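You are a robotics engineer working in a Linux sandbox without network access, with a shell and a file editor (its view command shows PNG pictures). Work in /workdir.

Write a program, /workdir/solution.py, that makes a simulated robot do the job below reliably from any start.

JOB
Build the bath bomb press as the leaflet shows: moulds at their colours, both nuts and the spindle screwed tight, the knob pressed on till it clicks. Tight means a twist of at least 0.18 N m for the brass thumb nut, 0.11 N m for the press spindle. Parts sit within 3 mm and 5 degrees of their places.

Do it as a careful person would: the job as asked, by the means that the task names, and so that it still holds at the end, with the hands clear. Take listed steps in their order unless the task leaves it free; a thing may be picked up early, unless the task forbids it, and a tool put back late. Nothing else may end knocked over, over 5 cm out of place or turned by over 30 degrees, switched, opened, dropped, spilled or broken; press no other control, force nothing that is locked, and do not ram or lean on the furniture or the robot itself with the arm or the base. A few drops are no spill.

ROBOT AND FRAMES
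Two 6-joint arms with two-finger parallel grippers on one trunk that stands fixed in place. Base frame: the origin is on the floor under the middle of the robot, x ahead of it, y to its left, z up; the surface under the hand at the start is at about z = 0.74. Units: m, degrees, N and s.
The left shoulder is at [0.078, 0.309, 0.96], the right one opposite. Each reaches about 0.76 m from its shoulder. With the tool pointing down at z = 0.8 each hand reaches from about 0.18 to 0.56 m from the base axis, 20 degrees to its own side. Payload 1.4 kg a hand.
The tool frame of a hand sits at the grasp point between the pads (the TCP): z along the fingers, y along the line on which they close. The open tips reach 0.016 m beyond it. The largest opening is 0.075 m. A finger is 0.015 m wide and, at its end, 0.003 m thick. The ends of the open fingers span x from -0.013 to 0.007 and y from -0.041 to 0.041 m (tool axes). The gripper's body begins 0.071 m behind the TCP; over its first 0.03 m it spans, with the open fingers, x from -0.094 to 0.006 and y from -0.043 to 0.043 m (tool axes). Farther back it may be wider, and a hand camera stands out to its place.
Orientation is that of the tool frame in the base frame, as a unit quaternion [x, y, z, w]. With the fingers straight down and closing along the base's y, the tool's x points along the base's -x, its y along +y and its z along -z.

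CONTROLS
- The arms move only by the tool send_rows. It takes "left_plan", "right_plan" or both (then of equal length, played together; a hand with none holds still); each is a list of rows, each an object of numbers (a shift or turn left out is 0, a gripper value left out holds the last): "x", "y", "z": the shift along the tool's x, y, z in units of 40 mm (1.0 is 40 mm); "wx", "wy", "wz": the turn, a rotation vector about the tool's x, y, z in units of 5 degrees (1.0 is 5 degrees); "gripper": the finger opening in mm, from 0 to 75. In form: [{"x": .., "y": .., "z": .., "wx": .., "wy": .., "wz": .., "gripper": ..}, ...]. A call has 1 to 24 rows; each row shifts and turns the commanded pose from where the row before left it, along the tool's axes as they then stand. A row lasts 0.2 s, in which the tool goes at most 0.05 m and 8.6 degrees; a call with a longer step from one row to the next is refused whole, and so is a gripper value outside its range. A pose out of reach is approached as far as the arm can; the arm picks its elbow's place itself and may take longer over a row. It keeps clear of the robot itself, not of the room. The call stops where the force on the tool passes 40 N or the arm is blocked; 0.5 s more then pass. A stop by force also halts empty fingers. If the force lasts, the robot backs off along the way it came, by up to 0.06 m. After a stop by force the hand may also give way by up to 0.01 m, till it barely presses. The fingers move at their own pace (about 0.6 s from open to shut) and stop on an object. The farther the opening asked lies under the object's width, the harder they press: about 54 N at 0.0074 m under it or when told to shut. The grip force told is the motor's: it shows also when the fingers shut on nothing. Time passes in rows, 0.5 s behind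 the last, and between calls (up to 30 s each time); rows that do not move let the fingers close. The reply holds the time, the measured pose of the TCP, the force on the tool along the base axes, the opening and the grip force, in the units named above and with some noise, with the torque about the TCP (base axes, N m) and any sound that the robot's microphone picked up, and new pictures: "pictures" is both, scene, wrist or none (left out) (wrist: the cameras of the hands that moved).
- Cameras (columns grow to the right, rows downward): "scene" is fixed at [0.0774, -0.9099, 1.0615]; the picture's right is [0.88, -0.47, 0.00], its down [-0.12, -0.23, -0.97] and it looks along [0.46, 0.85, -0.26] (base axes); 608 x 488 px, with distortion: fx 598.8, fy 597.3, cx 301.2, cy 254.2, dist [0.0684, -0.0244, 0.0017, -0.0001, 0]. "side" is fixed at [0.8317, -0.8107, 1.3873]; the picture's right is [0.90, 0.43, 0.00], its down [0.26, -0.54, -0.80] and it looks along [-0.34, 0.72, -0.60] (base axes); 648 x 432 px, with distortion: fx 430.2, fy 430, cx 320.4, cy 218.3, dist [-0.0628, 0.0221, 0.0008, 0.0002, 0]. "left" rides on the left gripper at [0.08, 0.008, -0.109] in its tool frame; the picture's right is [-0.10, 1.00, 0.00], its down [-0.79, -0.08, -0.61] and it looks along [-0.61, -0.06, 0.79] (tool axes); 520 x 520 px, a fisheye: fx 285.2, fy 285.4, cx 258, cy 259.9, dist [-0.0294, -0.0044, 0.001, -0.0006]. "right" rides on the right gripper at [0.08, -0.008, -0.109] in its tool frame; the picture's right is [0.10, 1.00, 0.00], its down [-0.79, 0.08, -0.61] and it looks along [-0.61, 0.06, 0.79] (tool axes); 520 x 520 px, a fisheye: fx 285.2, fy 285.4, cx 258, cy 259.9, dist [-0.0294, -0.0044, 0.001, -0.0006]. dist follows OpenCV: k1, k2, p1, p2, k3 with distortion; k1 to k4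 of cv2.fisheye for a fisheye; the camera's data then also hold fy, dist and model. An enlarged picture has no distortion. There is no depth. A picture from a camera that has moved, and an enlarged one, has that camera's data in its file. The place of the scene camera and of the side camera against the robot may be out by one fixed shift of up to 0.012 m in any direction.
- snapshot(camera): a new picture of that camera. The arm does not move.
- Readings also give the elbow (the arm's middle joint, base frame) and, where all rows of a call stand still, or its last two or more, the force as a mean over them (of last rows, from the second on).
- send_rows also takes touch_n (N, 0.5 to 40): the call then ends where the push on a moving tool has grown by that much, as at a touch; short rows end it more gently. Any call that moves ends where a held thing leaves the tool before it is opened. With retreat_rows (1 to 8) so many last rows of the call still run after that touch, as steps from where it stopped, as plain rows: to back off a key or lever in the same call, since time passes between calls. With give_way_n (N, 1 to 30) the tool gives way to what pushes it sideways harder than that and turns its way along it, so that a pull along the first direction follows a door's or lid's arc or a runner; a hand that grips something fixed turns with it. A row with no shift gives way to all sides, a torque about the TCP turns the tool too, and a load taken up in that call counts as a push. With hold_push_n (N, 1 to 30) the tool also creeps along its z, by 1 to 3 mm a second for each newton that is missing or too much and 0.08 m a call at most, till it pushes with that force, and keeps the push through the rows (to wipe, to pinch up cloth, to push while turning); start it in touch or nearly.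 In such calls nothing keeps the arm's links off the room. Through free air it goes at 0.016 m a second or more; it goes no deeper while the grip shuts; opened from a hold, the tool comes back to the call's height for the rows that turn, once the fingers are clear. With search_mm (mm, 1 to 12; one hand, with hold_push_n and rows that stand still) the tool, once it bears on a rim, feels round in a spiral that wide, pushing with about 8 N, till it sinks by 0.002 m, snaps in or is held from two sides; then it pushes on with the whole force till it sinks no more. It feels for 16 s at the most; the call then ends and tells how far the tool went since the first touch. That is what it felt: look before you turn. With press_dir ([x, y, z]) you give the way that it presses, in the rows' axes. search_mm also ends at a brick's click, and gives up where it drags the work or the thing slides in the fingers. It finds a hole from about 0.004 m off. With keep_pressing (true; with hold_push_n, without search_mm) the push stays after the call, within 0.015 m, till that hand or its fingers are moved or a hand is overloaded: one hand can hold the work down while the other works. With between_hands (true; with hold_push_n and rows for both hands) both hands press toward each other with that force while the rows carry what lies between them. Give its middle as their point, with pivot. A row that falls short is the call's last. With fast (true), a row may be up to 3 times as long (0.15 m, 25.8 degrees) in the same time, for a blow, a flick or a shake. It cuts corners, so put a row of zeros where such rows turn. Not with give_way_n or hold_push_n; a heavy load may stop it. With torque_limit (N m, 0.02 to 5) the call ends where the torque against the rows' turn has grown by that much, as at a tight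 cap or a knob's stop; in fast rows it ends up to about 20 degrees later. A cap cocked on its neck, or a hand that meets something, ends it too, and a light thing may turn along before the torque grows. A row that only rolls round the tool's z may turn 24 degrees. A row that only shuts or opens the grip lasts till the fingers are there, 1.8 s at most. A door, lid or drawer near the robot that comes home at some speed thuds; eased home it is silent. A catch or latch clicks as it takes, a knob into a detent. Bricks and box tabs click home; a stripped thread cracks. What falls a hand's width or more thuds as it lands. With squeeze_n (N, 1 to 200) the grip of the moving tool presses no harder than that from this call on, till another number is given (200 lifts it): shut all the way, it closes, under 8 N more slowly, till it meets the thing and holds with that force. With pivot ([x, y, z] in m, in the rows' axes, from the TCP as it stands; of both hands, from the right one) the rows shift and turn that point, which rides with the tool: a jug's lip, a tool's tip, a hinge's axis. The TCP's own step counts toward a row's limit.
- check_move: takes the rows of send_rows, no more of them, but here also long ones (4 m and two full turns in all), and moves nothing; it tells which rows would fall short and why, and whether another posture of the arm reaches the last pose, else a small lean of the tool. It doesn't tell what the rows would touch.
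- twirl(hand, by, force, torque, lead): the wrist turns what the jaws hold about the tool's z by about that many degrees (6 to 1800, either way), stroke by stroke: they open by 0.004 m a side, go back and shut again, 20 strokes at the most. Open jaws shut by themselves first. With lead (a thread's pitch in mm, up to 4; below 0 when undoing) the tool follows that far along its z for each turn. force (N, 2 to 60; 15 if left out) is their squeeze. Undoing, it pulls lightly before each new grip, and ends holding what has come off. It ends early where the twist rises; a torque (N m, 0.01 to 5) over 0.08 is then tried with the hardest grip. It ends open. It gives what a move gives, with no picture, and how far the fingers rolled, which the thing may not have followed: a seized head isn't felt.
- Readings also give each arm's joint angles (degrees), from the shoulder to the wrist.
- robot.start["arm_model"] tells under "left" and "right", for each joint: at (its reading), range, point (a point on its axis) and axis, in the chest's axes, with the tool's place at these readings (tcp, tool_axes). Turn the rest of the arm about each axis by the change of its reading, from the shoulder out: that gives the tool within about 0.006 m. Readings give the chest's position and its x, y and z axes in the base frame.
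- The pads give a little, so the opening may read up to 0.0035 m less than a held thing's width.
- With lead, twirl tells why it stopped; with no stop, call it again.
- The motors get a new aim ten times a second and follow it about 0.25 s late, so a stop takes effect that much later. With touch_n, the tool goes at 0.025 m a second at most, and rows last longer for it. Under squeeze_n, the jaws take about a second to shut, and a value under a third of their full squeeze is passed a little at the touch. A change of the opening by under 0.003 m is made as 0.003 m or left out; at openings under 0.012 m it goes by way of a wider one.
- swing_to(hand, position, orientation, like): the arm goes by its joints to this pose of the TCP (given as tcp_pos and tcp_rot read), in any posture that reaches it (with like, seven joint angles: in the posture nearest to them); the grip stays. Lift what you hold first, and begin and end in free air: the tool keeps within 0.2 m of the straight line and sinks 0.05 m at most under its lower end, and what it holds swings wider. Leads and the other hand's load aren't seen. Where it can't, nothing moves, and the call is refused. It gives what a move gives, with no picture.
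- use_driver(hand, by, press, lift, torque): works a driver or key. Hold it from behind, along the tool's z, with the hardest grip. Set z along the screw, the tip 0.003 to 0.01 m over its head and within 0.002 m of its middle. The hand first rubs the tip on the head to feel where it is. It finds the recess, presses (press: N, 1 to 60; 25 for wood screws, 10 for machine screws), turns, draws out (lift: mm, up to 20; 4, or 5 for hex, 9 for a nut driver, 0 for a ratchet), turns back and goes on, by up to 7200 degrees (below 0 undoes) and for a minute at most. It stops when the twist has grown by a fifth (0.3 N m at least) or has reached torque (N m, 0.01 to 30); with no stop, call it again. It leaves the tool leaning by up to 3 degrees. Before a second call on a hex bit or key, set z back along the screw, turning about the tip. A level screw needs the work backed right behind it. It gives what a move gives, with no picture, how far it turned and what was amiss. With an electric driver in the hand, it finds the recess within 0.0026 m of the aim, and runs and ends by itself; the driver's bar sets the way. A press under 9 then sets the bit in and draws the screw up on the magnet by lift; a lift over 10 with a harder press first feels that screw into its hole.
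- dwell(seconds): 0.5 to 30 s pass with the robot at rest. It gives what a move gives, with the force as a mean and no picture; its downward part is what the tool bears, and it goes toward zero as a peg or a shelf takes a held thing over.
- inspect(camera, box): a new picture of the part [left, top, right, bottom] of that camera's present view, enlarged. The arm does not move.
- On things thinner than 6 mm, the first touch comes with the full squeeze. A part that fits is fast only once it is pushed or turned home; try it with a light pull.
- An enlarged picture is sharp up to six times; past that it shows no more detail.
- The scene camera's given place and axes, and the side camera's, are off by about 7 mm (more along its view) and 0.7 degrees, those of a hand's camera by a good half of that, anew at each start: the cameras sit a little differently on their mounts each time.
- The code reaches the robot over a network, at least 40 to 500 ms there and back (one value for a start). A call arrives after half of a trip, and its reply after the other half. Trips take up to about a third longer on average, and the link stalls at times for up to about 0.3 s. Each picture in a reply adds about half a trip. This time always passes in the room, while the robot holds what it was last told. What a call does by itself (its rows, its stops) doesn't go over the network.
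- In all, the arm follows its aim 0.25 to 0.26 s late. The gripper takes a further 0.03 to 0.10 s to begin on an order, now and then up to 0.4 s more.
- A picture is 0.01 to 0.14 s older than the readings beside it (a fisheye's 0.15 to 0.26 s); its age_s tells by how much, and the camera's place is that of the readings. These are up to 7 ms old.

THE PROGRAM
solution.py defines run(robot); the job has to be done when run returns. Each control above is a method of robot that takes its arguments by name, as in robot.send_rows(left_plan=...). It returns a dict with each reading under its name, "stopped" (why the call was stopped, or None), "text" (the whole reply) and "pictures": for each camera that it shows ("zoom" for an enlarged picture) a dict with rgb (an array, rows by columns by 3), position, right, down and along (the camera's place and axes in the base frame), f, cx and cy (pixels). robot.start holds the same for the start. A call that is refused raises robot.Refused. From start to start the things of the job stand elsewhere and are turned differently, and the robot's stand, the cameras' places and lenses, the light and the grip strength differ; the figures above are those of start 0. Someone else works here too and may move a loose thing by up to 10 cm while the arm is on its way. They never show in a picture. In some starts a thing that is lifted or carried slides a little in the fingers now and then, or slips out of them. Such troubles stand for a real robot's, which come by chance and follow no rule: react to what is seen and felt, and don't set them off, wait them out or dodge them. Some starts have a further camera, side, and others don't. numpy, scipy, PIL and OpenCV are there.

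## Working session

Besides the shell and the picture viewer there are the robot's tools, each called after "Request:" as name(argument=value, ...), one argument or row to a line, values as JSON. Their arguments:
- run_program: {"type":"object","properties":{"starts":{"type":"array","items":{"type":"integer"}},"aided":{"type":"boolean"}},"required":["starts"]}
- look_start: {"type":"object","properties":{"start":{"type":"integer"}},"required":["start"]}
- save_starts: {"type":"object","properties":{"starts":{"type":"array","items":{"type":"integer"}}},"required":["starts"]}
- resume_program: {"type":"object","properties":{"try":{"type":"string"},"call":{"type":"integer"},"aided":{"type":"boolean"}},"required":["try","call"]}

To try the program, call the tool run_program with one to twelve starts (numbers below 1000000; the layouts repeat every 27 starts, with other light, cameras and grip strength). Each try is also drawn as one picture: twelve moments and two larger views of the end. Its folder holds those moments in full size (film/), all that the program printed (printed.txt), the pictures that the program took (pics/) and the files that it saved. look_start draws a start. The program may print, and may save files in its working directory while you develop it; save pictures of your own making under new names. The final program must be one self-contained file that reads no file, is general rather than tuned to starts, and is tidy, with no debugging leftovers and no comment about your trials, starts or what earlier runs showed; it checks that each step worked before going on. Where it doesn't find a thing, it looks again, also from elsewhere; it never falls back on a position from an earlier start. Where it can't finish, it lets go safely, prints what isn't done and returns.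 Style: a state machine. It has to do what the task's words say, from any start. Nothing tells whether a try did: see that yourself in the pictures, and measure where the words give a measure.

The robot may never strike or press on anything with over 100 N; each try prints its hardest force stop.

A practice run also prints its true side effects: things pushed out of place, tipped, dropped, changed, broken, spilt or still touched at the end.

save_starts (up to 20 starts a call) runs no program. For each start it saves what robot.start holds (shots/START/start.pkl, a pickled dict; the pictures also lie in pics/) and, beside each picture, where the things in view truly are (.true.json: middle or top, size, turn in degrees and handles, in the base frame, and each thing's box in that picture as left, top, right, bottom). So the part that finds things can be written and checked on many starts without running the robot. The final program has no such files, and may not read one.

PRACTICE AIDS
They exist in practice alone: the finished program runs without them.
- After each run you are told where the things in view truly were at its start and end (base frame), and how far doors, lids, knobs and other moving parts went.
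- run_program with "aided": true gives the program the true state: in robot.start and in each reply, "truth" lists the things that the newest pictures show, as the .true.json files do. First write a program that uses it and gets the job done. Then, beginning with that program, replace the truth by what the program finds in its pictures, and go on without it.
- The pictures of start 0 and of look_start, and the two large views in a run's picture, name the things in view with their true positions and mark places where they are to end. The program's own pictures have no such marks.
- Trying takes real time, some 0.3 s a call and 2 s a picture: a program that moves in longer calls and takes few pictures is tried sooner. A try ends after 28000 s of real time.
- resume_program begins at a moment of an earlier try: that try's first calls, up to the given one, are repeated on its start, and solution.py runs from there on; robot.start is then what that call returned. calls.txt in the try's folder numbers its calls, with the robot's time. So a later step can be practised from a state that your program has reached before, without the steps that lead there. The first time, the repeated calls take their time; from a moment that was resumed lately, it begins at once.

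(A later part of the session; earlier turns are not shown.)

```bash
cd /workdir; cat src/p2_view.py src/p2_shape.py src/p2_parts.py
```

```text
# ---------------------------------------------------------------- pictures

GAMMA = 2.2
# Against the grey gripper: log red/green, log blue/green, their spreads, least and most log brightness.
PALETTE = {'pink': (0.61, 0.24, 0.12, 0.05, -9, 9), 'yellow': (0.17, -1.45, 0.06, 0.35, -9, 9),
           'teal': (-1.15, 0.02, 0.3, 0.06, -9, 9), 'red': (0.89, 0.08, 0.12, 0.05, -9, 9),
           'brass': (0.19, -1.0, 0.07, 0.22, -9, 9), 'blue': (-0.33, 0.19, 0.08, 0.05, -9, 9),
           'white': (0.0, -0.02, 0.04, 0.05, 0.55, 9), 'cream': (0.01, -0.1, 0.03, 0.03, 0.4, 9),
           'black': (-0.02, -0.02, 0.07, 0.09, -9, 0.7), 'steel': (-0.06, 0.01, 0.045, 0.04, 0.2, 9),
           'mirror': (0.0, -0.08, 0.06, 0.1, 0.1, 1.1)}
COLOURS = list(PALETTE)


class View:
    """A hand camera's picture with its lens; focus is the place that it was taken to search."""

    def __init__(self, picture):
        self.rgb, self.focus = picture['rgb'], None
        self.size = np.array(self.rgb.shape[1::-1])
        self.focal = np.array([picture['f'], picture['fy']])
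        self.centre = np.array([picture['cx'], picture['cy']])
        self.bends = [*picture['dist'][::-1], 1]
        self.light = cv2.GaussianBlur((self.rgb.astype('float32') + 6) ** GAMMA, (0, 0), 0.7)
        self.charts = {}

    def project(self, points):
        out = norm(points[..., :2]) + 1e-9
        angle = np.arctan2(out, points[..., 2])
        bent = angle * np.polyval(self.bends, np.minimum(angle ** 2, 2))
        return points[..., :2] * (bent / out)[..., None] * self.focal + self.centre

    def inside(self, pixels, margin=4):
        framed = ((pixels > margin) & (pixels < self.size - 1 - margin)).all(-1)
        return framed & (norm(pixels - self.centre) < self.focal[0] - margin)

    def sample(self, image, pixels):
        flat = pixels.astype('float32').reshape(len(pixels), -1, 2)
        found = cv2.remap(image, flat[..., 0], flat[..., 1], cv2.INTER_LINEAR, borderMode=cv2.BORDER_REPLICATE)
        return found.reshape(pixels.shape[:-1] + (-1,))

    def trace(self, placed, edges):
        """Pixels and normals of edge points, and how a twist of the thing moves them along the normals."""
        points = edges[:, :3]
        pixels = self.project(carry(placed, points))
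        moves = np.array([self.project(carry(placed, points + 1e-5 * axis)) - pixels for axis in np.eye(3)]) / 1e-5
        normals = unit(np.einsum('anb,na->nb', moves, edges[:, 3:]))[:, ::-1] * (-1, 1)
        slope = np.einsum('anb,nb->na', moves, normals)
        return pixels, normals, np.hstack([slope, np.cross(points, slope)])

    def nearest_edges(self, pixels, normals, reach):
        """How far along each normal the picture has an edge, and how strong that is."""
        steps = np.arange(-reach - 1.5, reach + 1.51, 0.5)
        beside = np.array([-1.5, 0, 1.5])[:, None] * (normals[:, None, None, ::-1] * (-1, 1))
        profile = self.sample(self.light, pixels[:, None, None] + steps[:, None, None] * normals[:, None, None] + beside).mean(2)
        rise = norm((profile[:, 4:] - profile[:, :-4]) * profile.mean(1, keepdims=True) ** (0.5 / GAMMA - 1)) / (4 * GAMMA)
        steps, middle = steps[3:-3], rise[:, 1:-1]
        peaks = (middle >= rise[:, :-2]) & (middle > rise[:, 2:]) & (middle > 0.25 * middle.max(1, keepdims=True))
        merit = peaks * np.sqrt(middle) * np.exp(-0.5 * (steps / (0.7 * reach + 0.5)) ** 2)
        best = merit.argmax(1)
        before, top, after = (rise[np.arange(len(best)), best + k] for k in range(3))
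        offsets = steps[best] + np.clip(0.25 * (before - after) / np.minimum(before - 2 * top + after, -1e-6), -0.5, 0.5)
        return offsets, top * peaks.any(1)

    def chart(self, blur):
        """Eight maps of edges by direction, then one map for each colour."""
        if blur not in self.charts:
            if not self.charts:
                self.charts[0] = np.concatenate([edge_maps(self.light), colour_maps(self.light)])
            self.charts[blur] = np.array([cv2.GaussianBlur(layer, (0, 0), blur) for layer in self.charts[0]])
            self.charts[blur][:8] *= np.sqrt(max(blur, 1))
        return self.charts[blur]

    def rate(self, placed, moves, edges, spots, colours, blur, free=None):
        """How well the picture shows a thing after each of these twists; only edges where free is set count."""
        normals = self.trace(placed, edges)[1]
        layers = np.concatenate([np.round(np.arctan2(normals[:, 1], normals[:, 0]) * 8 / np.pi).astype(int) % 8, 8 + colours])
        points, chart, rates = np.vstack([edges[:, :3], spots]).astype('float32'), self.chart(blur), []
        for batch in np.array_split(moves, 1 + len(moves) // 1000):
            turned = placed[:3, :3] @ Rotation.from_rotvec(batch[:, 3:]).as_matrix()
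            pixels = self.project(points @ turned.transpose(0, 2, 1) + carry(placed, batch[:, None, :3]))
            pixels = np.clip(pixels + 0.5, 0, self.size - 1).astype(int)
            found = chart[layers, pixels[..., 1], pixels[..., 0]]
            if free is not None:
                found[:, :len(edges)] *= free[pixels[..., 1], pixels[..., 0]][:, :len(edges)]
            rates.append(found[:, :len(edges)].mean(1) * (0.2 + (found[:, len(edges):].mean(1) if len(spots) else 0.8)))
        return np.concatenate(rates)


def edge_maps(light):
    level = light ** (0.5 / GAMMA)
    across, down = cv2.Sobel(level, cv2.CV_32F, 1, 0) / 8, cv2.Sobel(level, cv2.CV_32F, 0, 1) / 8
    rises = np.array([norm(across * np.cos(a) + down * np.sin(a)) for a in np.arange(8) * np.pi / 8], 'float32')
    rises = np.maximum(rises - np.roll(rises, 4, 0), 0)
    return rises / (rises + 0.4)


def colour_maps(light):
    logs = np.log(light) / GAMMA
    logs -= np.median(logs[395:500:3, 200:330:3], axis=(0, 1))
    red, blue, level = logs[..., 0] - logs[..., 1], logs[..., 2] - logs[..., 1], logs.mean(2)
    return np.array([np.clip(0.5 + 3 * np.minimum(level - least, most - level), 0, 1)
                     / (1 + ((((red - r) / dr) ** 2 + ((blue - b) / db) ** 2) / 7) ** 2)
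                     for r, b, dr, db, least, most in PALETTE.values()])


# ---------------------------------------------------------------- shapes

class Shape:
    """A thing's edges, coloured spots and solids in its own frame, given in millimetres.

    Of a smooth thing only the contour shows; its upper edges run anticlockwise, its lower ones clockwise.
    A deck is the height at which other things may come to lie on it. A long thing looks much the same
    when it is shifted along its length by slide.
    """

    def __init__(self, mass=0.0, round=False, reversible=False, smooth=False, deck=None, slide=0):
        self.mass, self.round, self.reversible, self.smooth, self.deck = mass, round, reversible, smooth, deck
        self.slide = np.diag(spread((0, slide, 0), 0) ** 2)
        self.edges = np.zeros((0, 6))
        self.spots = np.zeros((0, 3))
        self.colours = np.zeros(0, int)
        self.sides, self.tubes, self.hulls = [], [], []
        self.cloud = np.zeros((0, 3))

    def line(self, *corners, spacing=8):
        for a, b in itertools.pairwise(np.array(corners, float)):
            count = max(2, int(norm(b - a) / spacing + 0.5))
            points = a + (b - a) * ((np.arange(count) + 0.8) / (count + 0.6))[:, None]
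            self.edges = np.vstack([self.edges, np.hstack([points * MM, np.tile(unit(b - a), (count, 1))])])

    def rectangle(self, x0, x1, y0, y1, z, spacing=8):
        self.line((x0, y0, z), (x1, y0, z), (x1, y1, z), (x0, y1, z), (x0, y0, z), spacing=spacing)

    def ring(self, radius, z, x=0, y=0):
        points = circle(radius, z, x, y, int(12 + radius))
        along = unit(np.roll(points, -1, 0) - np.roll(points, 1, 0))
        self.edges = np.vstack([self.edges, np.hstack([points * MM, along])])

    def rings(self, *circles):
        for radius, z in circles:
            self.ring(radius, z)

    def band(self, colour, *circles):
        self.paint(colour, np.vstack([circle(radius, z) for radius, z in circles]))

    def paint(self, colour, points):
        self.spots = np.vstack([self.spots, np.array(points) * MM])
        self.colours = np.append(self.colours, [COLOURS.index(colour)] * len(points))

    def hull(self, corners):
        hull = ConvexHull(np.array(corners, float) * MM)
        self.hulls.append(np.unique(hull.equations.round(6), axis=0))
        for face, others in enumerate(hull.neighbors):
            for k, other in enumerate(others):
                if other > face and hull.equations[face, :3] @ hull.equations[other, :3] < 0.98:
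                    a, b = hull.points[np.delete(hull.simplices[face], k)]
                    self.cloud = np.vstack([self.cloud, np.linspace(a, b, 2 + int(norm(b - a) / (12 * MM)))])

    def box(self, x0, x1, y0, y1, z0, z1, outlined=True):
        self.hull(list(itertools.product((x0, x1), (y0, y1), (z0, z1))))
        for z in (z0, z1) * outlined:
            self.rectangle(x0, x1, y0, y1, z)

    def tube(self, radius, z0, z1, x=0, y=0, bore=0, outlined=True):
        self.tubes.append(np.array([x, y, bore, radius, z0, z1]) * MM)
        rings = [circle(radius, z, x, y, 6 + int(radius / 3)) for z in np.linspace(z0, z1, 2 + int((z1 - z0) / 15))]
        self.cloud = np.vstack([self.cloud, np.vstack(rings) * MM])
        if outlined:
            self.sides.append(self.tubes[-1])

    @cached_property
    def middle(self):
        return (self.cloud.min(0) + self.cloud.max(0)) / 2

    @cached_property
    def centre(self):
        """The centre of mass."""
        if not self.round:
            return self.middle
        _, _, bore, radius, z0, z1 = np.transpose(self.tubes)
        return np.average((z0 + z1) / 2, weights=(radius ** 2 - bore ** 2) * (z1 - z0)) * Z

    @cached_property
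    def radius(self):
        return norm(self.cloud - self.middle).max()

    def outline(self, eye):
        """Points on the edges, with the edges' directions, and on the flanks as seen from eye."""
        rays = eye - self.edges[:, :3]
        found = [self.edges[np.cross(self.edges[:, 3:], rays)[:, 2] * rays[:, 2] > 0] if self.smooth else self.edges]
        for x, y, _, radius, z0, z1 in self.sides:
            count = 2 + int((z1 - z0) / (7 * MM))
            heights = z0 + (z1 - z0) * (np.arange(count) + 0.8) / (count + 0.6)
            half = np.arccos(min(radius / norm(eye[:2] - (x, y)), 1))
            for angle in bearing(eye[:2] - (x, y)) + np.array([-half, half]):
                found.append([[x + radius * np.cos(angle), y + radius * np.sin(angle), z, 0, 0, 1] for z in heights])
        return np.vstack(found)

    def hides(self, points, eye, grow):
        """Which points the solids, grown by so much, hide from eye."""
        rays, hidden = eye - points + 1e-9, np.zeros(len(points), bool)
        for planes in self.hulls:
            slope = rays @ planes[:, :3].T
            cut = (grow - planes[:, 3] - points @ planes[:, :3].T) / slope
            hidden |= np.where(slope > 0, cut, 1).min(1, initial=1) > np.where(slope < 0, cut, 0).max(1, initial=0)
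        flat = np.square(rays[:, :2]).sum(1)
        for x, y, bore, radius, z0, z1 in self.tubes:
            ends = np.sort((np.array([z0 - grow, z1 + grow]) - points[:, 2:]) / rays[:, 2:])
            out = points[:, :2] - (x, y)
            nearest = -(out * rays[:, :2]).sum(1) / flat
            passing = np.square(out).sum(1) - nearest ** 2 * flat
            outer, inner = (np.sqrt(np.maximum(r * r - passing, 0) / flat) for r in (radius + grow, max(bore - grow, 0)))
            enter = np.maximum(np.maximum(ends[:, 0], 0), nearest - outer)
            leave = np.minimum(np.minimum(ends[:, 1], 1), nearest + outer)
            hidden |= (leave > enter) & ((enter < nearest - inner) | (leave > nearest + inner))
        return hidden

    def gap(self, points):
        """The points' distances from the solids; negative inside."""
        gaps = [(points @ planes[:, :3].T + planes[:, 3]).max(1) for planes in self.hulls]
        for x, y, _, radius, z0, z1 in self.tubes:
            gaps.append(np.maximum(norm(points[:, :2] - (x, y)) - radius, abs(points[:, 2] - (z0 + z1) / 2) - (z1 - z0) / 2))
        return np.min(gaps, 0)


def circle(radius, z, x=0, y=0, count=12):
    angles = (np.arange(count) + 0.5) * 2 * np.pi / count
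    return np.column_stack([x + radius * np.cos(angles), y + radius * np.sin(angles), np.full(count, z)])


def grid(*axes):
    return np.array(list(itertools.product(*axes)), float)


# ---------------------------------------------------------------- the kit

TABLE = 0.740
POCKETS = {'teal': -78, 'yellow': 0, 'pink': 78}
POST = 137.0
SPINDLE_STAND = np.array([39.6, -65, 4])


def base_shape():
    shape = Shape(0.35, deck=0)
    shape.box(-53.3, 42.7, -160, 160, -16.6, 0)
    for colour, y in POCKETS.items():
        shape.ring(28.3, 0, y=y)
        shape.rectangle(-50.3, -34.3, y - 22, y + 22, 0)
        shape.paint(colour, grid((-46.3, -38.3), (y - 15, y - 5, y + 5, y + 15), [0]))
    for y in (-POST, POST):
        shape.tube(5.9, 0, 97.4, y=y)
        shape.tube(3.9, 97.4, 120, y=y)
        shape.ring(5.9, 97.4, y=y)
        shape.ring(3.4, 120, y=y)
    return shape


def lower_shape(colour):
    shape = Shape(0.04, round=True)
    shape.tube(27, 0, 5, outlined=False)
    shape.tube(21.9, 5, 30)
    shape.rings((27, 0), (27, 5), (21.9, 30))
    shape.band(colour, (16, 30), (23.9, 5), (22, 18), (20, 0))
    return shape


def upper_shape(colour):
    shape = Shape(0.05, round=True, deck=35.3)
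    shape.tube(21.9, 0, 25.8)
    shape.tube(27, 25.8, 35.3)
    shape.rings((21.9, 0), (27, 25.8), (27, 35.3))
    shape.band(colour, (23, 35.3), (22.9, 10), (16, 0))
    return shape


def pipe_shape(colour, radius, bore, height):
    shape = Shape(0.03, round=True, reversible=True)
    shape.tube(radius, 0, height, bore=bore)
    shape.rings((radius, 0), (radius, height), (bore, height), (bore, -0.1))
    shape.band(colour, ((radius + bore) / 2, height), (radius + 0.1, 0.4 * height), (radius + 0.1, 0.8 * height))
    return shape


def nut_shape():
    shape = Shape(0.06, round=True)
    shape.tube(9, 0, 5.3, outlined=False)
    shape.tube(14.5, 5.3, 14)
    shape.tube(14.2, 14, 15, outlined=False)
    shape.rings((14.5, 5.3), (14.2, 15), (4.2, 15), (9, 0), (4.2, 0))
    shape.band('brass', (10, 15), (14.6, 10), (11.7, 5.3))
    return shape


def slab_shape(colour, half, height, holes):
    shape = Shape(0.36, reversible=True, deck=height, slide=20)
    shape.box(-half, half, -155, 155, 0, height, outlined=False)
    for z, side in itertools.product((0, height), (1, -1)):
        shape.line((side * half, -155, z), (side * half, 155, z), spacing=12)
        shape.line((-half, side * 155, z), (half, side * 155, z), spacing=4)
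    along = (-149, -110, -70, -25, 25, 70, 110, 149)
    for z, (y, radius) in itertools.product((0, height), holes):
        shape.ring(radius, z, y=y)
    shape.paint(colour, grid((-0.6 * half, 0.6 * half), along, (0, height)))
    shape.paint(colour, grid((-half, half), along, [height / 2]))
    return shape


def spindle_shape():
    shape = Shape(0.1, round=True)
    shape.tube(4.6, 0, 23)
    shape.tube(5.6, 23, 35, outlined=False)
    shape.tube(14, 35, 51)
    shape.tube(4, 51, 61)
    shape.rings((4.6, 0), (14, 35), (14, 51), (4, 61))
    shape.band('mirror', (14.1, 43))
    shape.band('steel', (9, 51))
    return shape


def knob_shape():
    shape = Shape(0.03, round=True, smooth=True)
    shape.tube(12, 0, 10.5)
    shape.tube(23.4, 10.5, 24, outlined=False)
    angles = np.linspace(0, 2 * np.pi, 37)
    lobes = 25.75 + 1.85 * np.cos(6 * angles)
    for z, way in (23, 1), (11.5, -1):
        shape.line(*np.column_stack([lobes * np.cos(angles), way * lobes * np.sin(angles), np.full(37, z)]))
    shape.line(*circle(12, 0)[np.arange(12, -1, -1) % 12])
    shape.band('black', (17, 24), (19, 10.5), (23.9, 17))
    shape.cloud = np.vstack([shape.cloud, circle(27.2, 10.5, count=18) * MM, circle(27.2, 24, count=18) * MM])
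    return shape


def tray_shape(colour, x, y, deck=None):
    shape = Shape(deck=deck)
    shape.box(-x, x, -y, y, 0, 3.5, outlined=False)
    for side in (1, -1):
        shape.box(side * x, side * (x - 2.7), -y, y, 0, 10, outlined=False)
        shape.box(-x, x, side * y, side * (y - 2.7), 0, 10, outlined=False)
        for inset, z in (0, 0.3), (0, 10), (2.7, 10):
            shape.line((side * (x - inset), 14 - y, z), (side * (x - inset), y - 14, z), spacing=14)
            shape.line((14 - x, side * (y - inset), z), (x - 14, side * (y - inset), z), spacing=14)
    shape.paint(colour, grid(np.linspace(10 - x, x - 10, 4), np.linspace(10 - y, y - 10, 6), [4]))
    return shape


def cream_tray_shape():
    shape = tray_shape('cream', 85.5, 110.3)
    shape.box(21.6, 57.6, -83, -47, 4, 43.5)
    shape.ring(6.5, 43.5, 39.6, -65)
    for y in (10, 70):
        shape.tube(4, 4, 19.4, 39, y)
        shape.ring(4, 19.4, 39, y)
    return shape


def blue_tray_shape():
    shape = tray_shape('blue', 59.5, 172.7, deck=15)
    for y in (-90, 90):
        shape.box(-55.5, 55.5, y - 4, y + 4, 4, 15.5, outlined=False)
        shape.rectangle(-55.5, 55.5, y - 4, y + 4, 16)
    return shape


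@lru_cache(200)
def hand_shape(opening, with_camera=True):
    shape = Shape()
    for side in (1, -1):
        def finger(*corners):
            return (np.array(corners) + (0, opening / MM / 2, 0)) * (1, side, 1)
        shape.line(*finger((7.06, 2.62, 14.82), (7.07, 7.39, -12.33), (7.2, 20.79, -44.88)), spacing=3)
        shape.line(*finger((6.02, 0.02, 15.44), (-6.44, -0.42, 13.21), (-53.08, 1.99, -40.99)), spacing=6)
        waist = [(7, 0, -12), (7, 7.4, -12), (-29, 0, -12), (-29, 7.4, -12)]
        shape.hull(finger(*grid([7], (0, 3), [15.5]), *grid([-7], (0, 3), [13.2]), *waist))
        shape.hull(finger(*grid((7, -60), (0, 21), [-45]), *grid((7, -80), (0, 26), [-60]), *waist))
    shape.box(-94, 7, -63, 63, -71, -58, outlined=False)
    shape.box(-94, 7, -46, 46, -105, -71, outlined=False)
    shape.tube(36, -240, -105, x=-44, outlined=False)
    if with_camera:
        shape.box(69, 107, -23, 23, -139, -100, outlined=False)
        shape.box(-15, 69, -14, 14, -127, -113, outlined=False)
    return shape


SHAPES = {'black tray': tray_shape('black', 129.5, 129.5), 'cream tray': cream_tray_shape(),
          'blue tray': blue_tray_shape(), 'base': base_shape(),
          **{colour + ' lower mould': lower_shape(colour) for colour in POCKETS},
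          **{colour + ' upper mould': upper_shape(colour) for colour in POCKETS},
          'sleeve': pipe_shape('white', 27.4, 23.9, 52), 'tube': pipe_shape('black', 10.5, 6.6, 63),
          'plate': slab_shape('steel', 22, 10, [(-POST, 6.7), (POST, 6.7)]),
          'bar': slab_shape('red', 15, 14, [(-POST, 4.6), (0, 6.3), (POST, 4.6)]),
          'nut': nut_shape(), 'spindle': spindle_shape(), 'knob': knob_shape()}


@lru_cache
def stances(name):
    """The ways a part may rest with its centre over the origin, upright first, each with its two feet along x."""
    shape, found = SHAPES[name], []
    out = norm(shape.cloud[:, :2]) if shape.round else shape.cloud[:, 0]
    hull = ConvexHull(np.column_stack([np.append(out, -out), np.tile(shape.cloud[:, 2], 2)]).round(5))
    for (across, up, height), ends in zip(hull.equations, hull.points[hull.simplices]):
        rest = pose(turn(np.arctan2(across, -up) * Y), (0, 0, -height))
        rest[:2, 3] -= carry(rest, shape.centre)[:2]
        feet = np.sort(carry(rest, np.insert(ends, 1, 0, axis=1))[:, 0])
        mirrored = across < -0.01 or shape.reversible and up > 0.99
        if feet[1] - feet[0] > 7.9 * MM and max(feet[0], -feet[1]) < 0.8 * MM and not mirrored:
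            found.append((rest, feet))
    return sorted(found, key=lambda stance: -stance[0][2, 2])


def resting_poses(name, upset):
    """The poses over the origin in which to look for a thing: as it is laid out, or any way at all."""
    shape = SHAPES[name]
    spins = [yawed(angle * DEG) for angle in ((0, 20, 40) if shape.smooth else (0,))]
    if not upset:
        lift = {'plate': 15, 'bar': 15, 'spindle': 4}.get(name, 2 * bool(shape.mass)) * MM
        return [shift(lift * Z) @ spin for spin in (spins if shape.round else map(yawed, np.arange(-8, 9, 4) * DEG))]
    yaws = np.arange(0, 180 if shape.reversible else 360, 12 if shape.round else 4) * DEG
    return [shift(2 * MM * Z) @ yawed(yaw) @ rest @ spin for rest, _ in stances(name) for spin in spins
            for yaw in ((0,) if shape.round and abs(rest[2, 2]) > 0.99 else yaws)]
```

```bash
cd /workdir; cat src/p3_arm.py src/p4_world.py
```

```text
# ---------------------------------------------------------------- arms

JOINTS = [0, 1, 3, 4, 5, 6]
LINK_MASS = np.array([0, 1.4, 1.0, 0.45, 0.4, 0.7])
FLEX = np.array([0, 0.04, 0.2, 0.4, 1.5, 0]) * DEG
FRICTION = np.array([0.11, 0.25, 0.21, 0.18, 0.13, 0.13]) * DEG
TRUNK = np.array([0.172, 0, 0.88])  # its upper front edge


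class Arm:
    """One arm: its joints as read and as commanded, and where its tool truly is.

    errors holds joint offsets, link flex per N m, drift with posture, and the stand's twist.
    """

    def __init__(self, start, side):
        model, chest = start['arm_model'][side], np.array(start['chest position'])
        self.side = side
        self.rest = np.radians(model['at'])[JOINTS]
        self.limits = np.radians(model['range'])[JOINTS]
        self.points = np.array(model['point'])[JOINTS] + chest
        self.axes = unit(np.array(model['axis'])[JOINTS])
        self.skews = np.array([skew(axis) for axis in self.axes])
        self.rest_tool = pose(Rotation.from_matrix(np.transpose(model['tool_axes'])).as_matrix(),
                              np.array(model['tcp']) + chest)
        self.errors = np.concatenate([np.zeros(6), FLEX, np.zeros(12)])
        self.held = None
        self.read(start)
        self.seen_from = self.q
        self.relax()

    def relax(self):
        """Takes the command to lie where the arm is."""
        self.aim, self.goal, self.sense = self.q, self.q, np.zeros(6)

    def read(self, reply):
        self.reading = pose(Rotation.from_quat(reply[self.side + '_tcp_rot']).as_matrix(),
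                            reply[self.side + '_tcp_pos'])
        self.q = self.joints_for(self.reading, np.radians(reply[self.side + '_joint angles'])[JOINTS],
                                 margin=-0.2)[0]
        self.opening = reply[self.side + '_grip_width']
        self.twist, self.push = reply[self.side + '_ft_torque'][2], reply[self.side + '_contact_force'][2]

    def empty(self):
        return self.opening < 4 * MM

    def chain(self, q):
        """The tool's pose and each joint's axis and place at these angles."""
        angle = (q - self.rest)[:, None, None]
        links = np.tile(np.eye(4), (6, 1, 1))
        links[:, :3, :3] += np.sin(angle) * self.skews + (1 - np.cos(angle)) * self.skews @ self.skews
        links[:, :3, 3] = self.points - np.einsum('jab,jb->ja', links[:, :3, :3], self.points)
        for j in range(1, 6):
            links[j] = links[j - 1] @ links[j]
        axes = np.einsum('jab,jb->ja', links[:, :3, :3], self.axes)
        points = np.einsum('jab,jb->ja', links[:, :3, :3], self.points) + links[:, :3, 3]
        return links[5] @ self.rest_tool, axes, points

    def weight_torques(self, q):
        tool, axes, points = self.chain(q)
        middles = np.vstack([(points[:4] + points[1:5]) / 2, points[5], carry(tool, np.array([-0.04, 0, -0.1]))])
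        load = self.held.shape.mass if self.held else 0.0
        mass = np.cumsum(LINK_MASS[::-1])[::-1] + load
        moment = np.cumsum((LINK_MASS[:, None] * middles)[::-1], 0)[::-1] + load * tool[:3, 3]
        lever = moment - mass[:, None] * points
        return 9.81 * (axes[:, 1] * lever[:, 0] - axes[:, 0] * lever[:, 1])

    def bend(self, q):
        return self.errors[:6] + self.errors[6:12] * self.weight_torques(q) + self.errors[12:18]

    def pose(self, q=None):
        q = self.q if q is None else q
        return from_twist(self.errors[18:]) @ self.chain(q + self.bend(q))[0]

    def jacobian(self, size):
        _, axes, points = self.chain(self.q + self.bend(self.q))
        screws = adjoint(from_twist(self.errors[18:])) @ np.hstack([np.cross(points, axes), axes]).T
        result = np.zeros((6, size))
        result[:, self.block] = np.hstack([screws, screws * self.weight_torques(self.q), screws, np.eye(6)])
        return result

    def nudge(self, step):
        self.errors += step

    def joints_for(self, target, q, margin=3 * DEG):
        """Joint angles that put the unbent arm's tool at target, and how far they miss it."""
        for _ in range(30):
            tool, axes, points = self.chain(q)
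            miss = np.concatenate([target[:3, 3] - tool[:3, 3], 0.2 * to_twist(target @ inverse(tool))[3:]])
            if norm(miss) < 2e-5:
                break
            slope = np.hstack([np.cross(axes, tool[:3, 3] - points), 0.2 * axes]).T
            step = slope.T @ np.linalg.solve(slope @ slope.T + (1e-6 + 0.02 * miss @ miss) * np.eye(6), miss)
            q = np.clip(q + step * min(1, 0.5 / abs(step).max()), self.limits[:, 0] + margin, self.limits[:, 1] - margin)
        return q, norm(miss)

    def solve(self, target, q=None):
        """Readings at which the tool is truly at target; None if that is out of easy reach."""
        target = inverse(from_twist(self.errors[18:])) @ target
        wrist = carry(target @ inverse(self.rest_tool), self.points[5])
        if norm(wrist - self.points[1]) > 0.6:
            return None
        bent, miss = self.joints_for(target, self.rest if q is None else q, margin=-5 * DEG)
        q = bent - self.bend(bent - self.errors[:6])
        return q if miss < 0.1 * MM and self.ease(q) > 0 else None

    def roll(self, q):
        """The last joint's angle, counted the way that screws go in."""
        return q[5] * np.sign(self.axes[5] @ self.rest_tool[:3, 2])

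    def ease(self, q):
        """How far the joints are from their limits, the elbow from being stretched and the hand from the trunk."""
        hand = carry(self.chain(q)[0], hand_shape(60 * MM).cloud)
        trunk = min((hand - TRUNK)[:, ::2].max(1).min(), hand[:, 0].min() - 0.03, norm((hand - self.points[0])[:, :2]).min() - 0.1)
        return min((q - self.limits[:, 0]).min() - 2 * DEG, (self.limits[:, 1] - q).min() - 2 * DEG,
                   q[2] - 30 * DEG, trunk / (2 * MM) * DEG)

    def strain(self):
        """How much farther the tool is from its command than friction and its load account for."""
        load = self.held.shape.mass if self.held else 0.0
        return norm((self.chain(self.aim)[0] - self.reading)[:3, 3]) - (15 + 45 * load) * MM

    def rows(self, path):
        """Rows that take the joints through these angles, one row each.

        The command (aim) runs ahead of each joint (goal) by its friction, the way that it turns (sense).
        """
        rows, before = [], self.chain(self.aim)[0]
        for q in path:
            sense = np.clip(self.sense + (q - self.goal) / (0.04 * DEG), -1, 1)
            self.aim = self.aim + q - self.goal + FRICTION * (sense - self.sense)
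            self.goal, self.sense, after = q, sense, self.chain(self.aim)[0]
            step = to_twist(inverse(before) @ after) / spread(40, 5)
            rows.append(dict(zip(('x', 'y', 'z', 'wx', 'wy', 'wz'), step.tolist())))
            before = after
        return rows

    def lengths(self, path):
        """How far the tool goes on each leg of a path, turns counted in."""
        tools = [self.chain(q)[0] for q in path]
        steps = np.array([to_twist(inverse(a) @ b) for a, b in itertools.pairwise(tools)])
        return np.maximum(norm(steps[:, :3]), 0.33 * norm(steps[:, 3:]))

    def spaced(self, corners, shares):
        """The joints at these shares of a path's length, and that length."""
        path = np.vstack([np.linspace(a, b, 2 + int(abs(b - a).max() / (8 * DEG))) for a, b in itertools.pairwise(corners)])
        marks = np.append(0, np.cumsum(self.lengths(path) + 1e-7))
        return np.column_stack([np.interp(shares * marks[-1], marks, joint) for joint in path.T]), marks[-1]


# ---------------------------------------------------------------- what is known

ARM_DOUBT = np.concatenate([np.array([0.7, 0.7, 0.7, 3.5, 3.5, 3.5, 0, 0.03, 0.1, 0.3, 1.0, 0]) * DEG,
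                            np.array([0.05, 0.05, 0.07, 0.12, 0.12, 0.12]) * DEG, spread(18, 1.2)])
DRIFT = slice(12, 18)
SIGHT = 0.38
SURE = 0.5


class Body:
    """A thing or a camera: its pose on its parent, which is an arm, another body or the room."""

    def __init__(self, name, shape, parent, local):
        self.name, self.shape, self.parent, self.local = name, shape, parent, local
        self.fit, self.confirmed = None, False

    def seen(self):
        return self.fit is not None and self.fit.merit() > SURE

    def pose(self):
        return self.parent.pose() @ self.local if self.parent else self.local

    def jacobian(self, size):
        result = self.parent.jacobian(size) if self.parent else np.zeros((6, size))
        result[:, self.block] += adjoint(self.pose())
        return result

    def nudge(self, step):
        self.local = self.local @ from_twist(step)

    def deck(self, tiles):
        """The tiles that lie over this body, at the height of its deck."""
        tiles = tiles * (1, 1, 0) + (self.pose()[2, 3] + self.shape.deck * MM) * Z
        return tiles[self.shape.gap(carry(inverse(self.pose()), tiles)) < 30 * MM]

    def scatter(self, doubt):
        return scatter(self.local, doubt, np.array([0, 0, 8 * MM]) if isinstance(self.parent, Arm) else None)


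def scatter(place, doubt, pivot=None):
    """The covariance of a pose that is in doubt along its parent's axes and about a pivot."""
    root = adjoint(inverse(place) @ shift(place[:3, 3] if pivot is None else pivot)) * doubt
    return root @ root.T


@dataclass
class Fit:
    """A thing's pose before a camera, how firmly the picture fixes it, and the share of edges found."""
    placed: np.ndarray
    firmness: np.ndarray
    pull: np.ndarray
    share: float
    colour: float
    count: int
    surprise: float

    def merit(self, colourless=0.8):
        """How well the picture bears the pose out; a fit with no colour to it keeps that share."""
        return self.share * min(1, colourless + self.colour) - 0.005 * self.surprise


class World:
    """The filter over both arms, their cameras and all things."""

    def __init__(self, start):
        self.members, self.things, self.refuted, self.cov = [], [], [], np.zeros((0, 0))
        self.arms = [Arm(start, side) for side in ('left', 'right')]
        for arm in self.arms:
            picture = start['pictures'][arm.side]
            axes = Rotation.from_matrix(np.transpose([picture[key] for key in ('right', 'down', 'along')])).as_matrix()
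            self.enrol(arm, ARM_DOUBT)
            arm.camera = self.enrol(Body('camera', None, arm, inverse(arm.reading) @ pose(axes, picture['position'])),
                                    spread((3, 3, 5), 0.3))
            arm.hand = self.enrol(Body('hand', hand_shape(arm.opening), arm, pose()), np.zeros(6))

    def enrol(self, member, doubt):
        member.block = slice(len(self.cov), len(self.cov) + len(doubt))
        self.cov = np.pad(self.cov, (0, len(doubt)))
        self.members.append(member)
        self.doubt(member, doubt)
        return member

    def doubt(self, member, more):
        self.cov[member.block, member.block] += np.diag(np.square(more))

    def add(self, name, place, cov):
        body = self.enrol(Body(name, SHAPES[name], None, place), np.zeros(6))
        self.cov[body.block, body.block] = cov
        self.things.append(body)
        return body

    def forget(self, body):
        if not body.confirmed:
            self.refuted.append((body.name, body.pose()))
        self.things.remove(body)
        self.members.remove(body)
        kept = np.concatenate([np.arange(len(self.cov))[member.block] for member in self.members])
        self.cov, start = self.cov[np.ix_(kept, kept)], 0
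        for member in self.members:
            member.block = slice(start, start + member.block.stop - member.block.start)
            start = member.block.stop

    def loosen(self, body, doubt):
        self.cov[body.block, body.block] += body.scatter(doubt)

    def reframe(self, body, symmetry):
        """Describes a body in another frame in which it looks the same."""
        slope, body.local = adjoint(inverse(symmetry)), body.local @ symmetry
        self.cov[body.block] = slope @ self.cov[body.block]
        self.cov[:, body.block] = self.cov[:, body.block] @ slope.T

    def hand_over(self, body, parent):
        """Gives a body another parent and keeps all that is known of its pose."""
        body.local, slope = self.relation(body, parent)
        body.parent = parent
        self.cov[body.block] = slope @ self.cov
        self.cov[:, body.block] = self.cov @ slope.T

    def relation(self, body, frame):
        """A body's pose in a frame, and how it changes with the filter's state."""
        place, slope = body.pose(), body.jacobian(len(self.cov))
        if frame is None:
            return place, adjoint(inverse(place)) @ slope
        return inverse(frame.pose()) @ place, adjoint(inverse(place)) @ (slope - frame.jacobian(len(self.cov)))

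    def learn(self, body, frame, measured, firmness, pull=np.zeros(6)):
        """The iterated Kalman update for a measured pose of body in frame."""
        total = np.zeros(len(self.cov))
        for _ in range(5):
            placed, slope = self.relation(body, frame)
            link = self.cov @ slope.T
            gain = link @ np.linalg.inv(np.eye(6) + firmness @ slope @ link)
            step = gain @ (firmness @ (slope @ total - to_twist(inverse(measured) @ placed)) + pull) - total
            total += step
            for member in self.members:
                member.nudge(step[member.block])
            if abs(step).max() < 2e-3:
                break
        self.cov -= gain @ firmness @ link.T
        self.cov = (self.cov + self.cov.T) / 2

    def drift(self, arm):
        """Lets the part of an arm's error that depends on its posture fade as the arm moves."""
        kept = np.exp(-norm(arm.q - arm.seen_from) / (30 * DEG) - 0.02)
        block = np.arange(len(self.cov))[arm.block][DRIFT]
        arm.errors[DRIFT] *= kept
        arm.seen_from = arm.q
        self.cov[block] *= kept
        self.cov[:, block] *= kept
        self.cov[block, block] += (1 - kept ** 2) * ARM_DOUBT[DRIFT] ** 2

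    def absorb(self, view, arm, watched):
        """Fits the fingers and every thing in view to a picture; each thing keeps its fit.

        watched tells by how much some things may have shifted since they were last seen.
        """
        self.drift(arm)
        for each in self.arms:
            each.hand.shape = hand_shape(each.opening, each is not arm)
        view.arm, view.q = arm, arm.q
        view.screens = [(inverse(arm.camera.pose()) @ each.hand.pose(), each.hand.shape) for each in self.arms]
        if not arm.held:
            self.match(view, arm.hand)
            view.screens[self.arms.index(arm)] = inverse(arm.camera.local), arm.hand.shape
        eye = arm.camera.pose()[:3, 3]
        for thing in sorted(self.things, key=lambda t: (norm(t.pose()[:3, 3] - eye) + 0.1) / len(t.shape.edges) ** 0.5):
            self.match(view, thing, watched.get(thing))

    def match(self, view, body, slack=None):
        camera, bare = view.arm.camera, body is view.arm.hand
        placed, slope = self.relation(body, camera)
        body.fit = None
        if norm(placed[:3, 3]) > SIGHT + body.shape.radius:
            return
        cov = slope @ self.cov @ slope.T
        screens = [] if bare else view.screens + self.screens(camera.pose(), body)
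        body.fit = fit_shape(view, body.shape, placed, cov, screens, bare)
        for times, least in ((1, SURE), (3, 0.62)) if slack is not None else ():
            more = body.scatter(times * slack) + body.shape.slide
            other = fit_shape(view, body.shape, placed, cov + more, screens)
            if other and other.merit() > max(least, body.fit.merit() + 0.08 if body.fit else 0):
                note('  shifted', body.name, to_twist(inverse(placed) @ other.placed) / spread(1, 1), body.fit and round(body.fit.merit(), 2), round(other.merit(), 2))  # dev
                self.cov[body.block, body.block] += more
                body.fit = other
            if body.fit is None or body.seen():
                break
        if body.seen():
            self.learn(body, camera, body.fit.placed, body.fit.firmness, body.fit.pull)
            body.confirmed |= body.fit.merit() > 0.65 and norm(placed[:3, 3]) < 0.2

    def screens(self, camera, but=None):
        return [(inverse(camera) @ thing.pose(), thing.shape) for thing in self.things if thing is not but]

    def locate(self, body, view):
        """Tries rough guesses round a strayed body's last place; takes it back among the things if one fits."""
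        last, doubt, best = body.local, spread((20, 40, 0.1), (0.05, 0.05, 5)), (0.55, None)
        guesses = grid((0, -0.08, 0.08), (0, -0.11, 0.11), np.array([0, -15, 15, -30, 30]) * DEG)
        for x, y, yaw in sorted(guesses, key=lambda guess: norm(guess * (1, 1, 0.25))):
            for flip in (0, np.pi):
                body.local = shift((x, y, 0)) @ last @ yawed(yaw + flip)
                placed, slope = self.relation(body, view.arm.camera)
                fit = fit_shape(view, body.shape, placed, slope @ self.cov @ slope.T + body.scatter(doubt),
                                view.screens + self.screens(view.arm.camera.pose()))
                if fit and fit.count > 100 and fit.merit(0.2) > best[0]:
                    best = fit.merit(0.2), body.local
            if best[1] is not None:
                body.local = best[1]
                self.loosen(body, doubt)
                self.things.append(body)
                return self.match(view, body)
        body.local = last

    def find(self, names, views, guesses=(), upset=False):
        """Searches the pictures for things, first at the guesses, and adds those found.

        With upset it also looks for things that are knocked over or lie on other things.
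        """
        for view in views:
            view.eye = view.arm.pose(view.q) @ view.arm.camera.local
        wanted, claims = list(names), []

        def accept(merit, name, place, cov, guessed):
            if name in wanted and (guessed or not self.taken(SHAPES[name], place)):
                note('  found', name, round(merit, 2), place[:3, 3] / MM, place[:3, 2])  # dev
                self.add(name, place, cov)
                wanted.remove(name)

        for name in dict.fromkeys(names):
            for index, place in enumerate(itertools.chain(guesses, self.leads(name, names.count(name), views, upset))):
                guessed = index < len(guesses)
                if guessed or not self.taken(SHAPES[name], place):
                    merit, place, cov = self.claim(name, place, views, upset)
                    claims.append((merit, name, place, cov, guessed))
                    if merit > (0.78 if upset else 0.7):
                        accept(*claims.pop())
                if name not in wanted:
                    break
        for claim in sorted(claims, key=FIRST, reverse=True):
            if claim[0] > (0.6 if upset else 0.52):
                accept(*claim)
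        note('  unsure', *['%s %.2f %s' % (c[1], c[0], (c[2][:3, 3] / MM).round()) for c in sorted(claims, key=FIRST, reverse=True) if c[1] in wanted][:3])  # dev

    def leads(self, name, count, views, upset):
        """Places worth a closer fit."""
        shape, tiles = SHAPES[name], grid(np.arange(0.22, 0.77, 0.06), np.arange(-0.69, 0.52, 0.06), [TABLE])
        if upset:
            tiles = np.vstack([tiles, *(thing.deck(tiles) for thing in self.things if thing.shape.deck is not None)])
        rests, leads = resting_poses(name, upset), []
        for view in views:
            near = norm(tiles - view.eye[:3, 3]) < 0.42 if view.focus is None else norm((tiles - view.focus)[:, :2]) < 0.16
            leads += self.sweep(view, shape, rests, tiles[near], count + (12 if upset else 2))
        yield from distinct(leads, 20)

    def sweep(self, view, shape, rests, tiles, count):
        """The likeliest places of a shape on some tiles by one picture, with their rates."""
        leads, screens, free = [], view.screens + self.screens(view.eye), self.unexplained(view)
        steps = grid(*[np.arange(-28, 29, 4) * MM] * 2, [0])
        tint, camera = view.chart(2)[8 + shape.colours[0]], inverse(view.eye)
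        for tile, rest in itertools.product(tiles, rests):
            placed = camera @ shift(tile) @ rest
            moves = np.hstack([steps @ rest[:3, :3], 0 * steps])
            pixels = view.project(carry(placed, shape.spots[::5] + moves[::2, None, :3]))
            if (view.sample(tint, pixels)[..., 0] * view.inside(pixels)).mean(1).max() < 0.25:
                continue
            edges, spots, colours = visible(view, shape, placed, screens)
            if len(edges) >= 0.22 * len(shape.edges) and len(spots) >= 4:
                rates = view.rate(placed, moves, edges[::1 + len(edges) // 90], spots, colours, 2, free)
                leads += [(rates[i], shift(tile + steps[i]) @ rest) for i in peaks(steps, rates, 10 * MM, 2, 0.8)]
        vacant = (lead for lead in sorted(leads, key=lambda lead: -lead[0]) if not self.taken(shape, lead[1]))
        leads = list(itertools.islice(vacant, 12 * count))
        return [(max(rate for rate, other in leads if other is place), place) for place in distinct(leads, count)]

    def unexplained(self, view):
        """A map of a picture that is blank along the edges of the known things."""
        free = np.ones(view.rgb.shape[:2], 'uint8')
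        for thing in self.things:
            placed = inverse(view.eye) @ thing.pose()
            edges = visible(view, thing.shape, placed, view.screens + self.screens(view.eye, thing))[0][:, None]
            ends = view.project(carry(placed, edges[..., :3] + edges[..., 3:] * [[-5 * MM], [5 * MM]]))
            cv2.polylines(free, list(ends.round().astype('int32')), False, 0, 4)
        return free

    def claim(self, name, guess, views, upset):
        """The merit, pose and covariance of a thing near a guess; a part may also lean on something."""
        shape = SHAPES[name]
        merit, place, cov = self.evidence(shape, guess, spread(3, (0.5, 0.5, 5 * (upset or not shape.round))), views)
        if shape.mass and 0.3 < merit < 0.78:
            leaning = self.evidence(shape, guess, spread((4, 4, 5), 8 if shape.round else 4), views)
            if leaning[0] > merit + 0.04 and carry(leaning[1], shape.cloud)[:, 2].min() > TABLE - 5 * MM:
                merit, place, cov = leaning
        strikes = sum(other == name and alike(place, old) for other, old in self.refuted)
        return merit - 0.08 * strikes, place, cov

    def evidence(self, shape, guess, doubt, views):
        """How well all pictures together bear out a shape near a guess, and its pose and covariance by them."""
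        prior = np.linalg.inv(scatter(guess, doubt + 1e-4, carry(guess, shape.middle)) + shape.slide)
        place, cov, unsure = guess, np.linalg.inv(prior), spread(1.5, 0.5) ** 2
        for _ in range(2):
            fits = [(view, fit_shape(view, shape, inverse(view.eye) @ place, cov, view.screens + self.screens(view.eye)))
                    for view in views]
            fits = [(view, fit) for view, fit in fits if fit]
            weights = np.array([fit.count / norm(fit.placed[:3, 3]) ** 3 for _, fit in fits])
            merit = weights @ [fit.merit(0.3) for _, fit in fits] / (weights.sum() + 1e-9)
            if merit < 0.3:
                break
            firmness, pull = prior.copy(), prior @ to_twist(inverse(place) @ guess)
            for view, fit in fits:
                soften = np.linalg.inv(np.eye(6) + fit.firmness * unsure) * (fit.merit(0.3) > 0.8 * merit)
                firmness += soften @ fit.firmness
                pull += soften @ (fit.firmness @ to_twist(inverse(place) @ view.eye @ fit.placed) + fit.pull)
            place, cov = place @ from_twist(np.linalg.solve(firmness, pull)), np.linalg.inv(firmness) + np.diag(unsure)
        return merit, place, cov

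    def taken(self, shape, place):
        """Whether a part at this place would stand well inside another one."""
        core = carry(place, (shape.cloud + shape.middle) / 2)
        return shape.mass and any(other.shape.gap(carry(inverse(other.pose()), core)).min() < -2 * MM
                                  for other in self.things if other.shape.mass
                                  and norm(carry(other.pose(), other.shape.middle) - core[0]) < shape.radius + other.shape.radius)


def alike(place, other):
    return norm(place[:3, 3] - other[:3, 3]) < 8 * MM and place[:3, 2] @ other[:3, 2] > 0.95


def distinct(leads, count):
    """The places of the best leads that differ."""
    if not leads:
        return []
    rates = np.array([rate for rate, _ in leads])
    places = np.array([np.append(place[:3, 3], 15 * MM * place[:3, 2]) for _, place in leads])
    return [leads[i][1] for i in peaks(places, rates, 6 * MM, count, 0.4)]


def visible(view, shape, placed, screens, bare=False):
    """The edge points, spots and spots' colours of a shape that the camera should see."""
    eye = inverse(placed)[:3, 3]
    edges = shape.outline(eye)
    points = np.vstack([edges[:, :3], shape.spots])
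    ahead = carry(placed, points)
    shown = view.inside(view.project(ahead)) & (ahead[:, 2] > 0.02)
    if shown.any() and not bare:
        shown &= ~shape.hides(points, eye, -0.2 * MM)
        sight = carry(placed, shape.middle)
        for where, other in screens:
            middle = carry(where, other.middle)
            along = np.clip(middle @ sight / (sight @ sight), 0, 1)
            if norm(middle - along * sight) < other.radius + along * shape.radius + 5 * MM:
                local = inverse(where)
                shown[shown] = ~other.hides(carry(local, ahead[shown]), local[:3, 3], 0.8 * MM)
    return edges[shown[:len(edges)]], shape.spots[shown[len(edges):]], shape.colours[shown[len(edges):]]


def fit_shape(view, shape, placed, cov, screens, bare=False):
    """The best fit of a shape near a pose that is known to cov; None if too little of it shows."""
    cov = cov + np.diag(spread(0.1, 0.02) ** 2)
    seen = visible(view, shape, placed, screens, bare)
    if len(seen[0]) < 20:
        return None
    fits = []
    for move in likely_moves(view, placed, cov, *seen):
        start = placed @ from_twist(move)
        if norm(move[:3]) > 3 * MM:
            seen = visible(view, shape, start, screens, bare)
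        if len(seen[0]) >= 20:
            fits.append(refine(view, start, placed, cov, *seen))
    return max(fits, key=Fit.merit, default=None)


def likely_moves(view, placed, cov, edges, spots, colours):
    """A beam search, coarse to fine, along the ways in which the outline is most in doubt."""
    edges = edges[::1 + len(edges) // 130]
    root = np.linalg.cholesky(cov)
    _, pixels, ways = np.linalg.svd(view.trace(placed, edges)[2] @ root / np.sqrt(len(edges)), full_matrices=False)
    if pixels[0] < 0.8:
        return np.zeros((1, 6))
    step = 1.0
    while np.prod(2 * (3 * pixels // step) + 1) > 8000:
        step *= 2
    beam, reach = np.zeros((1, 6)), 3 * pixels // step
    while step >= 1:
        tries = (beam[:, None] + grid(*(np.arange(-n, n + 1) for n in reach)) * step / (pixels + 1e-9)).reshape(-1, 6)
        rates = view.rate(placed, tries @ ways @ root.T, edges, spots, colours, max(step / 2, 1)) * np.exp(-0.01 * norm(tries) ** 2)
        beam = tries[peaks(tries * pixels, rates, max(1.5 * step, 2.5), 8 if step > 1 else 3, 0.85)]
        step /= 2
        reach = 1 * (2 * pixels > step)
    return beam @ ways @ root.T


def peaks(places, rates, apart, count, floor):
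    """Indices of the highest rates that lie apart and reach a share of the best."""
    chosen, free = [], rates >= floor * rates.max()
    while free.any() and len(chosen) < count:
        chosen.append(np.where(free, rates, -1).argmax())
        free &= norm(places - places[chosen[-1]]) > apart
    return chosen


def refine(view, placed, expected, cov, edges, spots, colours):
    """Draws an outline onto the picture's edges."""
    prior = np.linalg.inv(cov)
    for reach in (3, 2, 1.5):
        pixels, normals, slope = view.trace(placed, edges)
        offsets, strength = view.nearest_edges(pixels, normals, reach)
        trust = np.minimum(strength / 0.5, 1) * (strength > 0.12) / (0.7 ** 2 + (0.4 * MM * norm(slope[:, :3])) ** 2)
        strayed, step = to_twist(inverse(expected) @ placed), np.zeros(6)
        for _ in range(4):
            weighted = slope.T * trust / (1 + ((offsets - slope @ step) / (0.35 * reach)) ** 2)
            step = np.linalg.solve(prior + weighted @ slope, weighted @ offsets - prior @ strayed)
        placed, offsets = placed @ from_twist(step), offsets - slope @ step
    soften = np.linalg.inv(np.eye(6) + weighted @ slope * spread(0.12, 0.05) ** 2)
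    shades = np.round(view.project(carry(placed, spots))).astype(int).clip(0, view.size - 1)
    return Fit(placed, soften @ weighted @ slope, soften @ weighted @ offsets,
               share=np.mean((strength > 0.15) * np.exp(-(offsets / 1.1) ** 4)),
               colour=view.chart(1)[8 + colours, shades[:, 1], shades[:, 0]].mean() if len(spots) else 1.0,
               count=len(edges), surprise=(strayed + step) @ prior @ (strayed + step))
```

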